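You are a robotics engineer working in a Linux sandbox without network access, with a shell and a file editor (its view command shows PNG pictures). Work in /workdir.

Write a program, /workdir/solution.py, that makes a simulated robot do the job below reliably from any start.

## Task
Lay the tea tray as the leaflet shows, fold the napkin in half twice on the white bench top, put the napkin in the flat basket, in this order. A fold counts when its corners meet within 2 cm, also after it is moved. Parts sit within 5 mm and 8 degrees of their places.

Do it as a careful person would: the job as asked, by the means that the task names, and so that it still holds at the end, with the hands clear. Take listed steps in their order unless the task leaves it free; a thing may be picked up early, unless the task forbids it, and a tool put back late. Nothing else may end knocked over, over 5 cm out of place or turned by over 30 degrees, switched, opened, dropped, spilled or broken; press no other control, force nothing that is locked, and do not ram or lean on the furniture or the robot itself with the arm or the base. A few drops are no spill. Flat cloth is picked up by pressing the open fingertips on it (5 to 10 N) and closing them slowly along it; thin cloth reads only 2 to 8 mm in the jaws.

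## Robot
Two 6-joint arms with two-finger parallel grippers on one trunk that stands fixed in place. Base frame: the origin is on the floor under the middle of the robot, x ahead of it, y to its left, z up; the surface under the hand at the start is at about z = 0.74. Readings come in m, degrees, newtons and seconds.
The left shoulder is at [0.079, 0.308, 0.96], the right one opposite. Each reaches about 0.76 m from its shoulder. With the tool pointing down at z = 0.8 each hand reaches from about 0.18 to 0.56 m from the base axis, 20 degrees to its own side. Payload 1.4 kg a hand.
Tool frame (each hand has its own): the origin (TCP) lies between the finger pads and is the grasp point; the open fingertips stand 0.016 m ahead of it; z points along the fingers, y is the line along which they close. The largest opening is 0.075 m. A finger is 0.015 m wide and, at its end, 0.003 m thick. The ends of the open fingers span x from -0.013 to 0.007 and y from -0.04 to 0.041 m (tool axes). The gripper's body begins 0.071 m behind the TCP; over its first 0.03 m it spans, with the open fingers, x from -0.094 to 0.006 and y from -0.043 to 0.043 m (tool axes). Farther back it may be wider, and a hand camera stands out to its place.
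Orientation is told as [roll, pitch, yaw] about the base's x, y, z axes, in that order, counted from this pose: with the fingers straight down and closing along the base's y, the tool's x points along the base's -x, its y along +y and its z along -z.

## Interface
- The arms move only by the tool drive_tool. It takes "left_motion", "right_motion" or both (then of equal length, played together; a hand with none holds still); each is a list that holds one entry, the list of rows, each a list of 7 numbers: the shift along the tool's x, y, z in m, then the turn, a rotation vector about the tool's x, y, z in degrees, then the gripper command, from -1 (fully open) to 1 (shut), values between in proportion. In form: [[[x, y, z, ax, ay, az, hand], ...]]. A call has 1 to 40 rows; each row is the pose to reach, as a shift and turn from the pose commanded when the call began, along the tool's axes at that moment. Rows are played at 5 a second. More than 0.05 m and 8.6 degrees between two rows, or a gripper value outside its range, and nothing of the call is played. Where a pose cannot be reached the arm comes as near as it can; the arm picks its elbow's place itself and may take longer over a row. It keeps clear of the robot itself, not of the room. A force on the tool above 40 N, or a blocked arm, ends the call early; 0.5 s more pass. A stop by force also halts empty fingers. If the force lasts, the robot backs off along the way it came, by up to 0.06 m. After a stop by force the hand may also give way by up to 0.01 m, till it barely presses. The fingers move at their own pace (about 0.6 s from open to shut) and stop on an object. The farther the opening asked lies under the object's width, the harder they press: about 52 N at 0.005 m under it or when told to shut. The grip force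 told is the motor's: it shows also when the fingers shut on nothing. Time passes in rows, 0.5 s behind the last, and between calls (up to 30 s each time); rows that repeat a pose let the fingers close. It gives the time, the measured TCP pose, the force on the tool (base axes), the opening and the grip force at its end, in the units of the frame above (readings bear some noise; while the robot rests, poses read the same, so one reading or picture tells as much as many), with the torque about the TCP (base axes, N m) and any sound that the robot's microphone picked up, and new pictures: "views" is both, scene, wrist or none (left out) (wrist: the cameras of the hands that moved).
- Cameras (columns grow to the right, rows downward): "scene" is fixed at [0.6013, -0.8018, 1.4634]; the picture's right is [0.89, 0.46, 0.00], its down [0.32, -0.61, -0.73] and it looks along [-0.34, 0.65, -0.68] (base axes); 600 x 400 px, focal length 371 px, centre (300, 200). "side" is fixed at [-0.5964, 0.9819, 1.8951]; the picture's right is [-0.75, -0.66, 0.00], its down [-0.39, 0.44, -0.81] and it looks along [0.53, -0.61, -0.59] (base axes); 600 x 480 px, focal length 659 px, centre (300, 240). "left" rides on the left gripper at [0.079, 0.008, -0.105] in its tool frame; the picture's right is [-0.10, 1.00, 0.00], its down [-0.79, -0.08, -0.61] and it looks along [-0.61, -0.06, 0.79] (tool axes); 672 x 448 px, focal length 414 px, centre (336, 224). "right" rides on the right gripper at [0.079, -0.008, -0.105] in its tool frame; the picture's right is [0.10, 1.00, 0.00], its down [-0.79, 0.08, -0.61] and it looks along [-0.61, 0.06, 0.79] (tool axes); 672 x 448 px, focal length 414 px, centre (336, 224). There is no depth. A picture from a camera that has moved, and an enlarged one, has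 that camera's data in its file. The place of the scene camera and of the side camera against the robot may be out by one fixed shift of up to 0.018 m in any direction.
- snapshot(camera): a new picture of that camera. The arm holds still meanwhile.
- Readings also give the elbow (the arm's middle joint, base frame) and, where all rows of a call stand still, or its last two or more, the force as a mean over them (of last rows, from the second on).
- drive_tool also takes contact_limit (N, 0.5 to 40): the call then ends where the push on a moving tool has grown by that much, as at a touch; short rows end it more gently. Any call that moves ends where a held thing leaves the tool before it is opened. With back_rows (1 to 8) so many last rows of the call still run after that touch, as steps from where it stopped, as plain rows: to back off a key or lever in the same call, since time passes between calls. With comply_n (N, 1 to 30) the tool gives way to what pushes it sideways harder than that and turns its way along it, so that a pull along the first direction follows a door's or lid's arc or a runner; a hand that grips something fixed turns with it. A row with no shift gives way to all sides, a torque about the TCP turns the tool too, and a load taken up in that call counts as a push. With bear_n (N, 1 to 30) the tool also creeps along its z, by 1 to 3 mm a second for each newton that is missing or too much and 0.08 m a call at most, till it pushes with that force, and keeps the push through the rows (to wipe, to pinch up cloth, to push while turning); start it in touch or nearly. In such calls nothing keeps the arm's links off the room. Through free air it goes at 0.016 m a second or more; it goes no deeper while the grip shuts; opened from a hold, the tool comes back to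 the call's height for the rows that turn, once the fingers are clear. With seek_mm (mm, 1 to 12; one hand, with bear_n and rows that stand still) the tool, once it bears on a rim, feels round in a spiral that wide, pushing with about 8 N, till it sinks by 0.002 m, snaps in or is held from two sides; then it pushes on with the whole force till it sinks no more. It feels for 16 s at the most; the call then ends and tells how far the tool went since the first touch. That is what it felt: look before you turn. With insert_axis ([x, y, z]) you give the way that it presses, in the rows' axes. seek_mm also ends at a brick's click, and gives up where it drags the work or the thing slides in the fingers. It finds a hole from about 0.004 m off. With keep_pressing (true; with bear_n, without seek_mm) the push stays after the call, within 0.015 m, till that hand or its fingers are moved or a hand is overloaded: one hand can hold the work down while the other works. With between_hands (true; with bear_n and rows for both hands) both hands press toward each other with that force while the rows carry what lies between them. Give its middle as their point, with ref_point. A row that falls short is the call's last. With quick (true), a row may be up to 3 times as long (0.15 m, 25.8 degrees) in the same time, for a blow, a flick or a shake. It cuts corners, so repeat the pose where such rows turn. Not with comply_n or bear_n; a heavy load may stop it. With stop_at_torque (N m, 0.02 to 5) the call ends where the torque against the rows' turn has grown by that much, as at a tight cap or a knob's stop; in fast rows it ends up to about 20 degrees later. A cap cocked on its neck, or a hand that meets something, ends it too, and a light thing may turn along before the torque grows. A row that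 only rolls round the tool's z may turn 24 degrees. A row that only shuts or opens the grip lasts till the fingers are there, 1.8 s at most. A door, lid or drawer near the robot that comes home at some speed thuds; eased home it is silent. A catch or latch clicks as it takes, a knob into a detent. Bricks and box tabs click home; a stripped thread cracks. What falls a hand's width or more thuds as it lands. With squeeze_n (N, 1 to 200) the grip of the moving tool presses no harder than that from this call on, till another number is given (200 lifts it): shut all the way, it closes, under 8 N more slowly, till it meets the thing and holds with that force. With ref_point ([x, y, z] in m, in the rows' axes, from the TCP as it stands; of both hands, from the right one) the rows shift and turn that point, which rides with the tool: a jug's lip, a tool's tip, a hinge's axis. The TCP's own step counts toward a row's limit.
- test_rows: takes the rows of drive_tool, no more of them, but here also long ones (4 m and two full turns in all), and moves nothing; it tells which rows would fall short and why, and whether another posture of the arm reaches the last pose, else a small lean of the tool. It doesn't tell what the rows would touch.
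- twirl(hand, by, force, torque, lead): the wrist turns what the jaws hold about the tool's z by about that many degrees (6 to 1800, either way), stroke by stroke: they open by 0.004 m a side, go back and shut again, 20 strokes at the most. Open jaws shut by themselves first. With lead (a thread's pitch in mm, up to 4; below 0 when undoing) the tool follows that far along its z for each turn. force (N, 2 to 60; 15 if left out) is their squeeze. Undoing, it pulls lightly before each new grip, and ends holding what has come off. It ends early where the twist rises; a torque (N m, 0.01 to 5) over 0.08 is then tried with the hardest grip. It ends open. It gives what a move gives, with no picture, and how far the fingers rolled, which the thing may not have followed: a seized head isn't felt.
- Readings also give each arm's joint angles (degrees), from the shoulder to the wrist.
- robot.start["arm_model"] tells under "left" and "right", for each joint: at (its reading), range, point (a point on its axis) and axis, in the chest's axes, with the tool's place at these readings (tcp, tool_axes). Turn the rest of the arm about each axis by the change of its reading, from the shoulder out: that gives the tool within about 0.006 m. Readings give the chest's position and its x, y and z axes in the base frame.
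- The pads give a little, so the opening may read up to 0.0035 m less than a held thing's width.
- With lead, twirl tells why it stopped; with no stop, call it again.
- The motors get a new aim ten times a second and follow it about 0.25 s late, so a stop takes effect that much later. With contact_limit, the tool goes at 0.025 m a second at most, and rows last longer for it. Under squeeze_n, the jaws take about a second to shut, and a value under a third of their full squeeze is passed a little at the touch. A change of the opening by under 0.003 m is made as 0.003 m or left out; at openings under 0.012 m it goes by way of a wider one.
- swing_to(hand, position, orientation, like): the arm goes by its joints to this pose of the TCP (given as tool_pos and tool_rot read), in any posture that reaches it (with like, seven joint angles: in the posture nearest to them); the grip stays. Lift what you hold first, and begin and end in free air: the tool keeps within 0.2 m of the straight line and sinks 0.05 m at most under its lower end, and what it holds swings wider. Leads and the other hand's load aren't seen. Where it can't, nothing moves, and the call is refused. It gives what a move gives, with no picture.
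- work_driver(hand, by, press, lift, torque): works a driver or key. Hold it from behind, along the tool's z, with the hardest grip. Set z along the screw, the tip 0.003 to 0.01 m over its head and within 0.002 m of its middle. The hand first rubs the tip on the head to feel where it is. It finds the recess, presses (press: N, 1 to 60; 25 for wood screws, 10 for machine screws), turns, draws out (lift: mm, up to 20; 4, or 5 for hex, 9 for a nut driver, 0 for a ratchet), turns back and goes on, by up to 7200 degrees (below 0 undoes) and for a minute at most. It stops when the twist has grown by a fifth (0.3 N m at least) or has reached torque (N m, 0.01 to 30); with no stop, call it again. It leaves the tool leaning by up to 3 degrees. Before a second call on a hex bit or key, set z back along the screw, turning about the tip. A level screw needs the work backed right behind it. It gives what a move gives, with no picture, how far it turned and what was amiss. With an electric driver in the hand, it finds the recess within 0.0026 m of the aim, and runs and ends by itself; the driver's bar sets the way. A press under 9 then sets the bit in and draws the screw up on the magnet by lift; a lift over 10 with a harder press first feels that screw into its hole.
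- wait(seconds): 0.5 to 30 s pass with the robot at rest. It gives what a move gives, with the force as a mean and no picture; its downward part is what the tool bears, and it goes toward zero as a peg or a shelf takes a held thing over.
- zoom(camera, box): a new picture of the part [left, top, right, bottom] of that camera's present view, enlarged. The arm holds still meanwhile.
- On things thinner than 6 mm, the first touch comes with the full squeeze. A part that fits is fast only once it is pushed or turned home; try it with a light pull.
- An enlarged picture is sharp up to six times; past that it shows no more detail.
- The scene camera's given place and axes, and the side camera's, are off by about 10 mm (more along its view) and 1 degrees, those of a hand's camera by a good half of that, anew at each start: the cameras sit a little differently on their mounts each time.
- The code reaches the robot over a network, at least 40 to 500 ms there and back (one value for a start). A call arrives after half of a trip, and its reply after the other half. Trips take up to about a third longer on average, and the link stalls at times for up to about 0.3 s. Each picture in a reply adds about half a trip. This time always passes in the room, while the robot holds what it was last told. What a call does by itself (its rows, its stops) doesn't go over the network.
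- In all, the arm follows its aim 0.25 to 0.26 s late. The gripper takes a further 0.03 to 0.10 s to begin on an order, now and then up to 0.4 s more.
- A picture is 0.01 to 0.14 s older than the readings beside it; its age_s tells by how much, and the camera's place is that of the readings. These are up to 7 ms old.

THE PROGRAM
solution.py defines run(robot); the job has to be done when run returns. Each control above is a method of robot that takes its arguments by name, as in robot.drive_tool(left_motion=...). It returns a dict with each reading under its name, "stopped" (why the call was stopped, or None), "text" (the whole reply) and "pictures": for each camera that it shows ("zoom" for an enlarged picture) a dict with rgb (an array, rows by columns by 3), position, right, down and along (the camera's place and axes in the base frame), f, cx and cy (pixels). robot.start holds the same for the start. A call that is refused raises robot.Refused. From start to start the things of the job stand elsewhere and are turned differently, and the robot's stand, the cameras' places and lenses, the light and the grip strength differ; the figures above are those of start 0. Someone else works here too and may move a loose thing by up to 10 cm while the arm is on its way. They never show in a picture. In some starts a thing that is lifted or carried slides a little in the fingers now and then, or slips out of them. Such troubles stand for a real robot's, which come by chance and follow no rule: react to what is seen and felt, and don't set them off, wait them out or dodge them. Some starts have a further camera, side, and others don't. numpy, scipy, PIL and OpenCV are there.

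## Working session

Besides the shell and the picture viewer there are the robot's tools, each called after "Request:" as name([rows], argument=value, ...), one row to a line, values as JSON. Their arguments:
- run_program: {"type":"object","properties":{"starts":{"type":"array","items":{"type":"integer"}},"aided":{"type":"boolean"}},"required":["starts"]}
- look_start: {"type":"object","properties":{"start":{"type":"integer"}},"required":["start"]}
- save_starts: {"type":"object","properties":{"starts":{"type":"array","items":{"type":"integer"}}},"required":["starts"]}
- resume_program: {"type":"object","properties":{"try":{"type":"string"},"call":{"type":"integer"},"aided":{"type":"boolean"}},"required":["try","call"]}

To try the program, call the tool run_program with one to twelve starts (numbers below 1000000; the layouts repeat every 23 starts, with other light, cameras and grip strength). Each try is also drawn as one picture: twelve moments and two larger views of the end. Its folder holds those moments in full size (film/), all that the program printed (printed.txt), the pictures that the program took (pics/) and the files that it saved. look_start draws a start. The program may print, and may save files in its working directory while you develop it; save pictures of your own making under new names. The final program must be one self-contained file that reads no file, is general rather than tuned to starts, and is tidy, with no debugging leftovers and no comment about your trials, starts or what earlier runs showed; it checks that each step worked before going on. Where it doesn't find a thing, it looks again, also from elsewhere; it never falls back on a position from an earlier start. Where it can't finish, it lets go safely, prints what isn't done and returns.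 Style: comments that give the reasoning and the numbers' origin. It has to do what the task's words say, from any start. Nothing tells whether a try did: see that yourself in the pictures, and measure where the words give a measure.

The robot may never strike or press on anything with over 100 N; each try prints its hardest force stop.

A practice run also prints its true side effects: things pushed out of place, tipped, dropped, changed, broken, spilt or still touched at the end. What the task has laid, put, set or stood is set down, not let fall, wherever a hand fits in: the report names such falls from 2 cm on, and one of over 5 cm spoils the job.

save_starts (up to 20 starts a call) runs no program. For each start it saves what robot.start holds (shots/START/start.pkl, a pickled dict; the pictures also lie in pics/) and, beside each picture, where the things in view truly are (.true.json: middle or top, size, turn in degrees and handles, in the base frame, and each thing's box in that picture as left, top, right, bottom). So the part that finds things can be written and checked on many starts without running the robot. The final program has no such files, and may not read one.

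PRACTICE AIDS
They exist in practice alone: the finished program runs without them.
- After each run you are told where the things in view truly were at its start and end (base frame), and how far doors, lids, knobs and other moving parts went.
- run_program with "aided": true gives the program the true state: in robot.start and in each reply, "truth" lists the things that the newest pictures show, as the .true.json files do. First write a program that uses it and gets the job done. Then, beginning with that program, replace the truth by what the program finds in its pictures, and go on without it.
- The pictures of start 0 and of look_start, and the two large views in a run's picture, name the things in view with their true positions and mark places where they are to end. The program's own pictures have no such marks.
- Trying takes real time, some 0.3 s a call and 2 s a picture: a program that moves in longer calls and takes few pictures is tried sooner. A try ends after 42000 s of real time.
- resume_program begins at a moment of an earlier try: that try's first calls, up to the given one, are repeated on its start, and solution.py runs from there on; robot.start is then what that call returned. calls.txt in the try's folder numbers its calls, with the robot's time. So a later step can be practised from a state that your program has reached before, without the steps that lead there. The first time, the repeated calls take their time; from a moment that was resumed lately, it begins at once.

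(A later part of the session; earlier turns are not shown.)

```bash
cd /workdir && cat exp/fold.py exp/grip.py exp/tools.py exp/w.py
```

```text
def rep(s,ps): trace(s,*[x for p in ps for x in (p.arm.side[0],int(round(np.degrees(p.tilt))),((p.arm.tips()-p.tips)@np.c_[np.cross(p.inward,UP),p.inward,UP]*1e3).round(1),'roll %.1f'%np.degrees(np.arcsin(p.arm.pose()[1][:,1]@UP*np.sign(p.arm.pose()[1][:,1]@p.inward))),p.arm.force[2],p.arm.gap)])
def raised(ps,by): return [p.shifted(by*UP) for p in ps]
def move(room,stages,*a,**k):
    if not move_pinches(room,stages,*a,**k): trace('stopped',LOG[0].last['stopped']); raise Trouble('stopped')
    return stages[-1]
def descend(room,ps):
    room.body.settle([p.arm for p in ps],.001,3); move(room,[raised(ps,.012),raised(ps,-.004)],.004)
def approach(room,ps,gap,down=True):
    B=room.body; up=raised(ps,.05)
    if len(ps)==1: room.park(B.other(ps[0].arm))
    order=sorted(up,key=lambda p:-room.gauge(p.arm)(p.posture(),gap))
    if len(ps)>1 and room.gauge(order[0].arm)(order[0].posture(),gap)<.015: room.park(order[1].arm)
    for p in order:
        if not room.go(p.arm,p.posture(),gap): raise Trouble('no way to hover')
    move(room,[up,raised(ps,.012)],.012)
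    if down: descend(room,ps)
def bear(room,ps,force,pushes=None):
    """press; the goal's height follows the reading"""
    pushes=pushes or {p.arm:0. for p in ps}
    for k in range(4):
        if k and all(abs(p.arm.force[2]-force)<2 for p in ps): break
        level=[p._replace(tips=at_height(p.tips,p.arm.tips()[2]-.001)) for p in ps]
        more={p.arm:float(np.clip(pushes[p.arm]+force-p.arm.force[2],0,20)) for p in ps}
        n=4+int(max(abs(more[a]-pushes[a]) for a in more)>6)
        drags={p.arm:p.arm.drag for p in ps}
        for p in level: p.arm.goal=p.posture(p.arm.goal)
        move(room,[level,level],count=n,pushes={a:np.r_[np.linspace(pushes[a],more[a],n-1)[1:],more[a],more[a]] for a in more},squeeze_n=200)
        ps,pushes=level,more
    return [p._replace(tips=at_height(p.tips,p.arm.tips()[2]-.001)) for p in ps],pushes
def ease_off(room,ps,pushes):
    move(room,[ps,ps],count=3,pushes={a:v*np.array([.66,.33,0]) for a,v in pushes.items()},squeeze_n=200)
    room.floor={**getattr(room,'floor',{}),**{p.arm:p.arm.tips()[2]-.001 for p in ps}}
    return move(room,[ps,raised(ps,.012)],.004)
def nip(room,ps,force,squeeze=30):
    for _ in range(3):
        ps,pushes=bear(room,ps,force); rep('press',ps)
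        if move_pinches(room,[ps,ps],count=1,gaps={p.arm:0 for p in ps},pushes=pushes,squeeze_n=squeeze) and move_pinches(room,[ps,ps],count=3,pushes=pushes,squeeze_n=200): break
        for p in ps: p.arm.jaws=max(p.arm.gap,0)
        rep('halt',ps)
    rep('shut',ps); ps=ease_off(room,ps,pushes); trace('up',[p.arm.gap for p in ps]); return ps
def pinch_up(room,ps,gap,force=10,squeeze=30):
    approach(room,ps,gap); return nip(room,ps,force,squeeze)
def plough(room,ps,gap,force=9,style='step',step=.0022,most=10,share=1.):
    """ps: tips midway between the open fingers"""
    ps=[p._replace(roll=np.arcsin(step/gap)) for p in ps]; approach(room,ps,gap); ps,pushes=bear(room,ps,force); rep('press',ps); start=ps
    def at(g):
        roll=min(np.arcsin(step/max(g,.008)),rad(most))
        return [p._replace(roll=roll,tips=p.tips+share*(gap-g)/2*p.inward+(g*np.sin(roll)-step)/2*UP) for p in start]
    if style=='step':
        now=gap
        for _ in range(4):
            gs=np.linspace(now,.013,max(2,int((now-.013)/.004)+1))
            if now<.016 or move_pinches(room,[at(g) for g in gs],count=1,gaps={p.arm:np.r_[gs[1:]] for p in ps},pushes=pushes): break
            now=max(p.arm.gap for p in ps); rep('halt',ps); pushes=bear(room,at(now),force)[1]
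        rep('13',at(.013)); nap(LOG[0],'ploughed')
        move(room,[at(.013),at(.004)],count=1,gaps={p.arm:0 for p in ps},pushes=pushes,squeeze_n=30)
    else:
        gs=np.r_[np.linspace(gap,.004,4),.004,.004]
        move(room,[at(g) for g in gs],count=1,gaps={p.arm:[gap,0,0,0,0] for p in ps},pushes=pushes,squeeze_n=30)
    ps=at(.004); rep('shut',ps); ps=ease_off(room,ps,pushes); trace('up',[p.arm.gap for p in ps]); return ps

FREE=(0,12,-12,24,-24,34,-34)
def plan(room,marks,half,gap,limit=113):
    """marks: (middle with height, angle, rolls); constant tilts"""
    arms=room.body.arms; G={a:room.gauge(a,alone=True) for a in arms}; memo={}
    def way(a,tilt,side):
        if (a,tilt,side) not in memo:
            found=[]; last=0
            for k,(mid,ang,rolls) in enumerate(marks):
                for roll in sorted(rolls,key=lambda r:abs(r-rolls[0])+abs(r-last)*.5):
                    p=Pinch(a,mid+a.sign*half*flat(ang+np.pi/2),ang-side*np.pi/2,side,rad(tilt),rad(roll)); q=p.posture()
                    if q is not None and q[2]>rad(38) and abs(q[5])<rad(limit) and G[a](q,gap if k==0 else 0.)>.003: found.append((p,arm_balls(a,q,gap if k==0 else .03))); last=roll; break
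                else: found=None; break
            memo[a,tilt,side]=found
        return memo[a,tilt,side]
    for sides,t in product(((1,-1),(1,1),(-1,-1))[:1 if half<.08 else 3],sorted(product((0,8,16,24,32,40),repeat=2),key=lambda t:np.hypot(*t))):
        if half<.08 and sum(t)<40: continue
        if any(abs(wrapped(ang-s*np.pi/2-a.bearing(mid+a.sign*half*flat(ang+np.pi/2))[0]))>rad(140) for a,s in zip(arms,sides) for mid,ang,_ in marks): continue
        l=way(arms[0],t[0],sides[0]); r=l and way(arms[1],t[1],sides[1])
        if r and min(between(x[1],y[1]) for x,y in zip(l,r))>.01: return [(x[0],y[0]) for x,y in zip(l,r)]
def floored(room,st): return [[p.shifted((room.floor[p.arm]-BENCH)*UP) for p in ps] for ps in st]
def lay_marks(middle,ang,d,L=.133):
    u=d*flat(ang); end=middle+(L-.076)*u
    return [(at_height(end-a*u,BENCH+z),ang,FREE if z>.03 else (0,)) for a,z in [(L+.034,L+.014),(L+.019,L+.004),(L-.006,L-.006),(L-.041,L-.034),(.025,.045),(.01,.018),(0,.01)]]
def free_room(room,middle,ang,half,near):
    t=np.linspace(-1,1,25); P=np.vstack([np.c_[t,0*t+s][:,::w] for s in(-1,1) for w in(-1,1)])*half@about_z(ang)[:2,:2].T+middle[:2]; P=np.insert(P,2,BENCH,axis=1)
    gaps=[(abs(m.local(P)[:,:2])-h).max(axis=1).min() for m,h in((room.tray,TRAY_HALF),(room.basket,BASKET_HALF))]
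    gaps+=[cdist(P[:,:2],p.at(p.kind.shape.skin[::5])[:,:2]).min() for p in room.parts]
    return min(*gaps,P[:,0].min()-near+.015)
def end_mark(middle,ang,inside=.017):
    a2=ang-np.sign(ang)*np.pi/2; return at_height(middle-(.152-inside)*flat(a2),BENCH+.001),a2,(2,)
def plan_first(room,centre,ang0,half,ds=(-1,)):
    options=[(np.array([x,y,BENCH]),rad(al)*s) for al in(45,50,55,60,70) for s in(1,-1) for x in np.arange(.345,.44,.015) for y in centre[1]+np.arange(-.08,.081,.02)]
    options=[(abs(m[0]-.38)+.4*abs(m[1]+.04*np.sign(a))+.1*abs(abs(a)-rad(50+120*abs(centre[1])))+2*max(0,.03-s),m,a) for m,a in options for s in [free_room(room,m,a,np.array([.08,.152]),min(.235,centre[0]-.16))] if s>.008]
    for k,(_,m,a) in enumerate(sorted(options,key=lambda o:o[0])[:120]):
        if not all(plan(room,[(m+[x,y,.001],a-np.sign(a)*rad(90+2),(0,))],.055,.064,111) for x,y in((.012,.012),(.012,-.012),(-.012,0))): continue
        for d in ds:
            lay=lay_marks(m,a,d); top=at_height(centre,lay[0][0][2]); off=(lay[-1][0]+.022*d*flat(a),a,(0,)); first=(at_height(centre,BENCH+.001),ang0,(0,))
            if not plan(room,[first,off,lay[0]],half,.055): continue
            st=plan(room,[first,(at_height(centre,BENCH+.07),ang0,FREE)]+[(top+t*(lay[0][0]-top),ang0+t*(a-ang0),FREE) for t in(0,.5)]+lay+[off],half,.055)
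            if st: trace('FIRST',m,round(np.degrees(a)),d,k,[p.side for p in st[0]],[round(np.degrees(p.tilt)) for p in st[0]]); return st[:-1],m,a,d
    raise Trouble('no plan')
def let_go(room,ps,u,level,gap=.04,forward=.02):
    low=[p._replace(tips=at_height(p.tips,room.floor[p.arm]+level)) for p in ps]; move(room,[ps,low],.004)
    wide=[p.shifted((gap/2*np.cos(p.roll))*u+gap/2*abs(np.sin(p.roll))*UP) for p in low] if forward<=.02 else [p.shifted(gap/2*abs(np.sin(p.roll))*UP-gap/2*np.cos(p.roll)*u*.0) for p in low]
    gs=np.linspace(.012,gap,max(2,int(gap/.007))); move(room,[low,wide],count=len(gs),gaps={p.arm:gs for p in ps})
    if forward>.02: nap(LOG[0],'open'); wide=move(room,[wide,[p.shifted(forward*u) for p in wide]],.008)
    return move(room,[wide,raised(wide,.025)],.008)

def fingertip(room,arm,spot,u,reach=.03):
    G=room.gauge(arm,alone=True); home=heading(u)-arm.sign*np.pi/2*np.sign(u[0])
    for swing,tilt in sorted(product(range(-90,91,15),range(0,41,8)),key=lambda o:abs(o[0])+2*o[1]):
        p=Pinch(arm,spot,wrapped(home+rad(swing)),1,rad(tilt),0.); qs=[p.shifted(s).posture() for s in(reach*u,-reach*u,.06*UP)]
        if all(q is not None and q[2]>rad(44) and abs(q[5])<rad(110) and G(q,0.)>.003 for q in qs): return p
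    raise Trouble('no fingertip')
class Grip(namedtuple('Grip', 'arm tips way lean tilt spin')):
    """way: compass direction; lean: fingers toward way; tilt: fingers to the left of it; spin about the fingers, +-90 deg closes along way"""
    @property
    def axes(self):
        return about_z(self.way) @ turn([0, -self.lean, 0]) @ turn([self.tilt, 0, 0]) @ FINGERS_DOWN @ about_z(self.spin)
    @property
    def upper(self):
        return about_z(self.way) @ turn([0, -self.lean, 0])[:, 0]
    def shifted(self, by):
        return self._replace(tips=self.tips + by)
    def opened(self, gap):
        """the lower (rear) fingertip stays"""
        return self.shifted(gap / 2 * self.upper)
    def backed(self, by):
        return self.shifted(-by * self.axes[:, 2])
    def posture(self, seed=None):
        axes = self.axes
        return self.arm.solve(self.tips - FINGERTIP * axes[:, 2], axes, seed)
    def reached(self, seed=None):
        """leans outward as far as reach demands"""
        across = flat(self.arm.bearing(self.tips)[0] - np.pi / 2)
        for lean in rad(np.arange(0, 25, 2)):
            axes = turn(lean * across) @ self.axes
            q = self.arm.solve(self.tips - FINGERTIP * axes[:, 2], axes, seed)
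            if q is not None and q[2] > rad(33): return q
        return self.posture(seed)
def grip(arm, tips, way, lean, tilt, spin):
    return Grip(arm, tips, way, *rad([lean, tilt, spin]))
def move_pinches(room, stages, step=0.015, gaps=None, count=None, **options):
    tracks = {g.arm: [g.arm.goal] for g in stages[0]}
    for before, after in zip(stages, stages[1:]):
        rows = count or 1 + int(max(max(np.linalg.norm(b.tips - a.tips) / step, np.linalg.norm(turn_of(b.axes @ a.axes.T)) / rad(6)) for a, b in zip(before, after)))
        for (a, b), t in product(zip(before, after), np.arange(1, rows + 1) / rows):
            tracks[a.arm].append(Grip(a.arm, *(x + t * (y - x) for x, y in zip(a[1:], b[1:]))).reached(tracks[a.arm][-1]))
            if tracks[a.arm][-1] is None:
                raise Trouble(f'the {a.arm.side} arm does not reach that far')
    return room.body.play({arm: track[1:] for arm, track in tracks.items()}, gaps, **options)
def rep(s,ps): trace(s,*[x for p in ps for x in (p.arm.side[0],((p.arm.tips()-p.tips)@about_z(p.way)*1e3).round(1),p.arm.force[2],p.arm.gap)])
WHY=[]
def plan(room, styles, least=.008):
    """styles: for each arm a list of (cost, stations); a station is (gap, grips to choose from)"""
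    gauges={a:room.gauge(a,alone=True) for a in room.body.arms}; memo={}
    def fit(gap,g):
        key=(g.arm,gap,*np.round(np.r_[g.tips,g[2:]],4))
        if key not in memo:
            q=g.posture(); memo[key]=q is not None and q[2]>rad(36) and abs(q[5])<rad(112) and gauges[g.arm](q,gap)>.003 and (g,arm_balls(g.arm,q,gap))
        return memo[key]
    def track(stations):
        found=[]
        for k,(gap,options) in enumerate(stations):
            found.append(next(filter(None,(fit(gap,g) for g in options)),None))
            if not found[-1]: WHY.append((options[0].arm.side[0],k)); return None
        return found
    ways=[]
    for style in styles:
        ways.append(list(islice(((c,t) for c,st in sorted(style,key=lambda o:o[0]) for t in [track(st)] if t),8)))
        if not ways[-1]: return None
    best,low=None,np.inf
    for choice in sorted(product(*ways),key=lambda ch:sum(c for c,_ in ch)):
        cost=sum(c for c,_ in choice)
        if cost>low: break
        stages=list(zip(*(t for _,t in choice))); space=min(between(s[0][1],s[1][1]) for s in stages) if len(choice)>1 else 1
        if space>least and cost+2500*max(0,.02-space)<low: best,low=[[g for g,_ in s] for s in stages],cost+2500*max(0,.02-space); plan.space=space
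    if not best: WHY.append(('both',0))
    return best
class Strip(namedtuple('Strip','middle way')):
    """way: from the crease to the hems; along: to the left of it"""
    def at(self,along,across,z): return at_height(self.middle+along*flat(self.way+np.pi/2)+across*flat(self.way),BENCH+z)
LAY=[(.205,.145),(.195,.127),(.11,.121),(.07,.10),(.035,.07),(.012,.035),(0,.01)]
def first_fold(room,napkin,strip):
    def style(arm,tilt,spin):
        def station(s,across,z,gap=0.): return gap,[grip(arm,s.at(.122*arm.sign,across,z),s.way,lean,tilt,spin) for lean in ((0,12,-12,24,-24,34) if z>.04 else (0,))]
        over=Strip(strip.at(0,LAY[0][0]-.055,0),strip.way); half=Strip((over.middle+napkin.middle)/2,(strip.way+napkin.way)/2)
        return abs(tilt)+20*(spin*arm.sign<0),[station(napkin,0,.001,.055),station(napkin,0,.07,.055),station(napkin,0,.145),station(half,0,.145)]+[station(strip,a-.055,z) for a,z in LAY]+[station(strip,-.077,.007,.04)]
    return plan(room,[[style(a,-t*np.sign(s),s) for t in range(-8,41,8) for s in (90,-90)] for a in room.body.arms])
class Flap(namedtuple('Flap','corner way mirror')):
    """u runs along the crease from the end that is lifted, v from the crease toward the hems (way); mirror 1: u is left of v. mm, degrees"""
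    def at(self,u,v,z): return at_height(self.corner+(u*self.mirror*flat(self.way+np.pi/2)+v*flat(self.way))/1e3,BENCH+z/1e3)
    def grip(self,arm,u,v,z,way,lean,tilt,spin): m=self.mirror; return grip(arm,self.at(u,v,z),self.way+m*rad(way),lean,m*tilt,m*spin)
    @property
    def u(self): return self.mirror*flat(self.way+np.pi/2)
    @property
    def v(self): return flat(self.way)
def flap_of(strip,m=1): return Flap(strip.at(-.152*m,-.073,0),strip.way,m)
FLIP_A=[(90,42,100,-25,50,0),(125,22,100,-8,55,-10),(175,18,92,0,55,-30),(220,16,66,0,52,-55),(255,16,42,0,48,-75),(283,16,24,0,45,-90)]
FLIP_B=[(62,122,55,40),(115,126,92,25),(172,128,92,10),(219,128,65,0),(254,128,38,0),(282,128,16,0)]
def second_fold(room,f,fin=(70,62,96),bite=(30,118,14)):
    A,B=room.body.arms[::f.mirror]
    def tube(way,tilt,last):
        low=f.grip(A,19,11,3,way,20,-tilt,90); op=low.shifted(.007*UP)
        st=[(.04,[op.shifted(-.02*f.v)]),(.04,[op]),(0.,[f.grip(A,28,20,45,way-10,35,-tilt*.8,65)]),(0.,[f.grip(A,50,45,80,-25,45,-10,35)])]+[(0.,[f.grip(A,*fin,w,l,0,0) for w,l in((-45,45),(-45,55),(-30,45))])]*3
        st+=[(0.,[f.grip(A,u,v,z,w,l+d,last*-s/90,s) for d in (0,-10)]) for u,v,z,w,l,s in FLIP_A]
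        return abs(way)+tilt/2+abs(last)/2,st+[(.03,[st[-1][1][0].opened(.03).shifted(-.03*f.v+.006*UP)])]
    def hem(way,lean,spin,tilt):
        g=f.grip(B,*bite,way,lean,0,spin); out=g.shifted(-.04*f.u+.015*UP)
        st=[(.064,[out.shifted(.05*UP-.02*f.u)])]*5+[(.064,[out]),(.064,[g])]
        st+=[(0.,[f.grip(B,u,v,z,90,l+d,-tilt,spin) for d in (0,10,20,30,38) if l+d<50]) for u,v,z,l in FLIP_B]
        return abs(way-90)/2+abs(lean-40)+abs(spin-140)/2+abs(tilt)/2,st+[(.04,[x.shifted(.02*f.u+.015*f.v) for x in st[-1][1]])]
    st=plan(room,[[tube(w,t,l) for w in(0,-15) for t in (12,25,35) for l in (0,-12,12)],[hem(w,l,s,t) for w in (90,70) for l in (40,28) for s in (140,120) for t in (0,12,24)]])
    return st
def free_room(room,middle,ang,half,near):
    t=np.linspace(-1,1,25); P=np.vstack([np.c_[t,0*t+s][:,::w] for s in(-1,1) for w in(-1,1)])*half@about_z(ang)[:2,:2].T+middle[:2]; P=np.insert(P,2,BENCH,axis=1)
    gaps=[(abs(m.local(P)[:,:2])-h).max(axis=1).min() for m,h in((room.tray,TRAY_HALF),(room.basket,BASKET_HALF))]
    gaps+=[cdist(P[:,:2],p.at(p.kind.shape.skin[::5])[:,:2]).min() for p in room.parts]
    return min(*gaps,P[:,0].min()-near+.015)
def strips(room,napkin):
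    out=[]
    for x,y,way in product(np.arange(.40,.50,.015),np.arange(-.16,.11,.015),rad([0,-8,-16,-24,-32,8,16])):
        s=Strip(np.array([x,y,BENCH]),way); free=min(free_room(room,s.middle,way,np.array([.08,.152]),0),free_room(room,s.at(0,.1,0),way,np.array([.05,.152]),0)+.01)
        if free>.008: out.append((abs(x-.435)+.5*abs(y+.02+.12*-way)+.1*abs(way+.12)+2*max(0,.035-free),s))
    return [s for _,s in sorted(out,key=lambda o:o[0])]
def state(robot,label,way=0.):
    C=nap(robot); t=[t for t in robot.last['truth'] if t['name']=='napkin'][0]
    trace(label,*[np.round((C[i]-C[0])@about_z(way)*1e3).astype(int) for i in (3,2,1)],'max %d top %d open %.2f'%(cdist(C,C).max()*1e3,(t['top_z']-BENCH)*1e3,t['lies_open']),(C[0]*1e3).round()); return C
def picture(robot,tag,at,arm=None):
    robot.tag=tag
    if arm: robot.snapshot(camera=arm.side)
    else: shot(robot,at,50)
    robot.tag=''
def jaws(room,before,after,first,last,**k):
    """change the opening in step with a move"""
    n=max(2,int(abs(last-first)/.008)+1); ts=np.linspace(0,1,n+1); k0=0
    at=lambda t:[Grip(a.arm,*(x+t*(y-x) for x,y in zip(a[1:],b[1:]))) for a,b in zip(before,after)]
    for _ in range(4):
        gs=first+ts[k0+1:]*(last-first)
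        if move_pinches(room,[at(t) for t in ts[k0:]],count=1,gaps={g.arm:gs for g in before},**k): break
        trace('halt',LOG[0].last['stopped'][:30]); k0=int(np.clip(round((before[0].arm.gap-first)/(last-first)*n),0,n-1))
    return after
def shut(room,g,gap,to):
    jaws(room,[g],[to],gap,.012); move_pinches(room,[[to],[to]],count=1,gaps={g.arm:0},squeeze_n=30); move_pinches(room,[[to],[to]],count=2,squeeze_n=200)
def hover(room,g,gap):
    if not room.go(g.arm,g.posture(),gap): raise Trouble('no way to hover')
def touch(room,g,gap):
    """the level at which this hand's lower fingertip reads on the bench; g is the open hand with that tip 2 mm up"""
    up=g.shifted(.04*UP); hover(room,up,gap); near=g.shifted(.008*UP); move(room,[[up],[near]],.012); room.body.settle([g.arm],.001,3)
    move(room,[[near],[g.shifted(-.008*UP)],[g.shifted(-.008*UP)]],.004); level=g.arm.tips()[2]-g.tips[2]+.002; trace('touch',g.arm.side,'%.1f'%(level*1e3),g.arm.force[2]); return level
def wedge(room,out,inn,gap,back):
    level=touch(room,out,gap); low=[g.shifted((level-.0035)*UP) for g in (out,inn)]; move(room,[[out.shifted(-.008*UP)],[low[0]],[low[1]]],.006); rep('wedged',low[1:])
    to=inn.shifted(level*UP-back*flat(inn.way)); shut(room,low[1],gap,to); return to,level
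def strip_now(robot):
    C=nap(robot); u=unit(at_height(C[[0,3]].mean(0)-C[[1,2]].mean(0),0)); v=np.cross(u,UP); return Strip(at_height(C.mean(0)-.075*v,BENCH),heading(v))
def tell(robot,s,label):
    """corners in the strip's frame: u from the right end, v from the nose"""
    C=nap(robot); L=(C-s.at(-.152,-.073,0))@np.c_[flat(s.way+np.pi/2),flat(s.way),UP]*1e3
    trace(label,*[f'{k}'+str(L[i].round().astype(int).tolist()).replace(' ','') for k,i in (('bR',1),('tR',2),('bL',0),('tL',3))],*['%.1f'%(a.gap*1e3) for a in ROOM[0].body.arms]); return C
ROOM=[None]
def guarded(body):
    def run(robot):
        robot,room,n=setup(robot); ROOM[0]=room
        try: body(robot,room,n)
        except Trouble as e:
            import traceback; trace('GAVE UP',e,[f.name+str(f.lineno) for f in traceback.extract_tb(e.__traceback__)])
        except Exception:
            import traceback; trace(traceback.format_exc()); print('CRASH')
        finally: save_room(robot,room)
    return run
def tube_grip(room,out,op,gap):
    """out: open hand beside the crease, op: over it; lower tip 3 mm up"""
    B=room.body; lv=touch(room,out.shifted(-.001*UP),gap); out,op=out.shifted(lv*UP),op.shifted(lv*UP)
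    move(room,[[out.shifted(-.01*UP)],[out.shifted(.022*UP)],[op.shifted(.022*UP)],[op]],.008); B.settle([op.arm],.001,3)
    g=op.shifted(-gap/2*np.sin(op.lean)*UP); shut(room,op,gap,g); return g,lv
def centre_fold(robot,room,st,strip):
    C0=nap(robot); ps=pinch_up(room,st[0],.055); C=nap(robot); v=unit(C0[3]-C0[0])
    trace('draw',[int(round((C[i]-C0[i])@v*1e3*s)) for i,s in((0,1),(3,-1),(1,1),(2,-1))])
    st=floored(room,st); move(room,[ps]+st[1:5],.014); move(room,[st[4]]*2,count=6)
    move(room,st[4:-1],.012); low=[g._replace(tips=at_height(g.tips,room.floor[g.arm]+.007)) for g in st[-2]]; move(room,[st[-2],low],.004)
    wide=jaws(room,low,[g.opened(-.04) for g in low],.005,.04); move(room,[wide,raised(wide,.05)],.01)
STARTS='100 101 102 103 104 108 111 112 11 18 19 20'.split()
def fold2(robot,room,s,st,i):
    B=room.body; A,H=B.arms; f=flap_of(s); d=lambda g:np.degrees(g[3:]).round().astype(int); F=np.c_[f.u,f.v,UP]*1e3
    trace('SECOND',s.middle,'A',d(st[0][0]),d(st[-2][0]),'B',d(st[6][1]),d(st[-2][1]),'sp %d'%(plan.space*1e3))
    room.park(H); a,lv=tube_grip(room,st[0][0],st[1][0],.04); st=[[x.shifted(lv*UP),y.shifted((room.floor[H]-BENCH+.001)*UP)] for x,y in st]
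    if A.gap<.0008: raise Trouble('empty')
    move(room,[[a]]+[x[:1] for x in st[2:5]],.012); B.settle([A],.002,2); tell(robot,s,'fin')
    hover(room,st[4][1],.064); move(room,[st[4][1:],st[5][1:]],.012); B.settle([H],.0015,2); picture(robot,'enter',0,H); move(room,[st[5][1:],st[6][1:]],.008); B.settle([H],.0015,2); tell(robot,s,'in')
    g=st[6][1]; to=g.shifted(-.004*UP); shut(room,g,.064,to); tell(robot,s,'grip'); picture(robot,'grip',0,H)
    move(room,[[st[6][0],to]]+st[7:10],.012); C=tell(robot,s,'top'); picture(robot,'flip',s.at(0,0,.04)); trace('rel',*[((C[k]-H.tips())@F).round() for k in (1,2)])
    if max(np.linalg.norm(C[k]-H.tips()) for k in (1,2))>.06: raise Trouble('no grip')
    def aimed(gs): by=at_height(nap(robot)[[0,3]].mean(0)-f.at(304,148,0),0); return [g.shifted(by) for g in gs]
    rest=[aimed(gs) for gs in st[10:12]]; move(room,[st[9]]+rest,.01); B.settle(B.arms,.0015,2); down=aimed(st[12]); move(room,[rest[-1],down],.006); B.settle(B.arms,.0015,2); tell(robot,s,'down'); picture(robot,'down',s.at(.08,0,.02))
    a,=jaws(room,down[:1],[down[0].opened(.03)],.004,.03); out=a.shifted(-.03*f.v+.006*UP); move(room,[[a],[out],[out.backed(.03)]],.008); tell(robot,s,'A off')
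    b=down[1]; outer=b.axes[:,1]*np.sign(b.axes[:,1]@(f.u+f.v)); w=unit(at_height(outer,0)); wide=b.shifted(.02*outer)
    jaws(room,[b],[wide],.004,.04); tell(robot,s,'B open'); end=wide.shifted(.025*unit(w+f.u)); move(room,[[wide],[end],[end.shifted(.04*UP)]],.008)
    room.park(H); room.park(A); C=tell(robot,s,'PACKET'); trace('max %d'%(cdist(C,C).max()*1e3)); picture(robot,'packet',s.at(.08,0,.02))
def carry(robot,room,s,high):
    H=room.body.right; f=flap_of(s); u,v=f.u,f.v; C=nap(robot); d=lambda g:np.degrees(g[3:]).round().astype(int)
    N=at_height(C.mean(0),BENCH); k=room.basket; way=min(k.yaw+np.arange(-4,5)*np.pi/2,key=lambda t:abs(t-np.pi/2)); w=flat(way); nose=N-.143*u-.072*v
    def style(tilt,spin):
        g=grip(H,nose+.013*u+.003*UP,s.way+np.pi/2,20,tilt,spin); op=g.shifted(.008*UP); st=[(.048,[op.shifted(-.02*u)]),(.048,[op]),(0.,[g.shifted(.03*UP-.005*u)._replace(lean=rad(l)) for l in (40,30,20)])]
        for a,z,leans in((.135,high,(45,35,25)),(.08,high,(45,35,25)),(0,.05,(40,30,20)),(-.05,.04,(30,20,10)),(-.06,.02,(30,20,10))):
            st.append((.03*(z<.021),[grip(H,at_height(k.place+a*w,BENCH+z),way,l,tilt,spin) for l in leans]))
        return abs(tilt),st
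    st=plan(room,[[style(t,90) for t in (0,-10,-20,10)]])
    if not st: raise Trouble('no carry %s'%WHY[-8:])
    a,lv=tube_grip(room,st[0][0],st[1][0],.048); st=[[g.shifted(lv*UP)] for g, in st]
    def say(label):
        C=nap(robot); R=about_z(way-np.pi/2); trace(label,*[np.round((C[i]-C[0])@R*1e3).astype(int) for i in (3,2,1)],'max %d'%(cdist(C,C).max()*1e3),((C[0]-k.place)@R*1e3).round())
    move(room,[[a],st[2]],.008); say('LIFT %.1f'%(H.gap*1e3)); picture(robot,'held',nose+.06*u)
    move(room,st[2:5],.012); say('rim'); picture(robot,'rim',k.place+.12*w); move(room,st[4:],.012); say('laid'); picture(robot,'laid',k.place)
    jaws(room,st[-1],st[-1],.004,.03); move(room,[st[-1],[st[-1][0].backed(.05)]],.008); room.park(H); say('BASKET'); picture(robot,'basket',k.place)
@guarded
def run(robot,room,n):
    i=STARTS.index(n); C=nap(robot); napkin=Strip(C.mean(0),heading((C[[3,2]]-C[[0,1]]).mean(0)))
    for strip in strips(room,napkin)[:150]:
        st=second_fold(room,flap_of(strip)) and first_fold(room,napkin,strip)
        if st: break
    else: raise Trouble('no plan')
    trace('FIRST',strip.middle,strip.way); centre_fold(robot,room,st,strip); s=strip_now(robot); tell(robot,s,'F1')
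    st=second_fold(room,flap_of(s))
    if not st:
        trace('moved plan'); st=[[g._replace(tips=s.middle+about_z(s.way-strip.way)@(g.tips-strip.middle),way=g.way+s.way-strip.way) for g in gs] for gs in second_fold(room,flap_of(strip))]
    fold2(robot,room,s,st,i); carry(robot,room,s,(.05,.07)[i%2])
```

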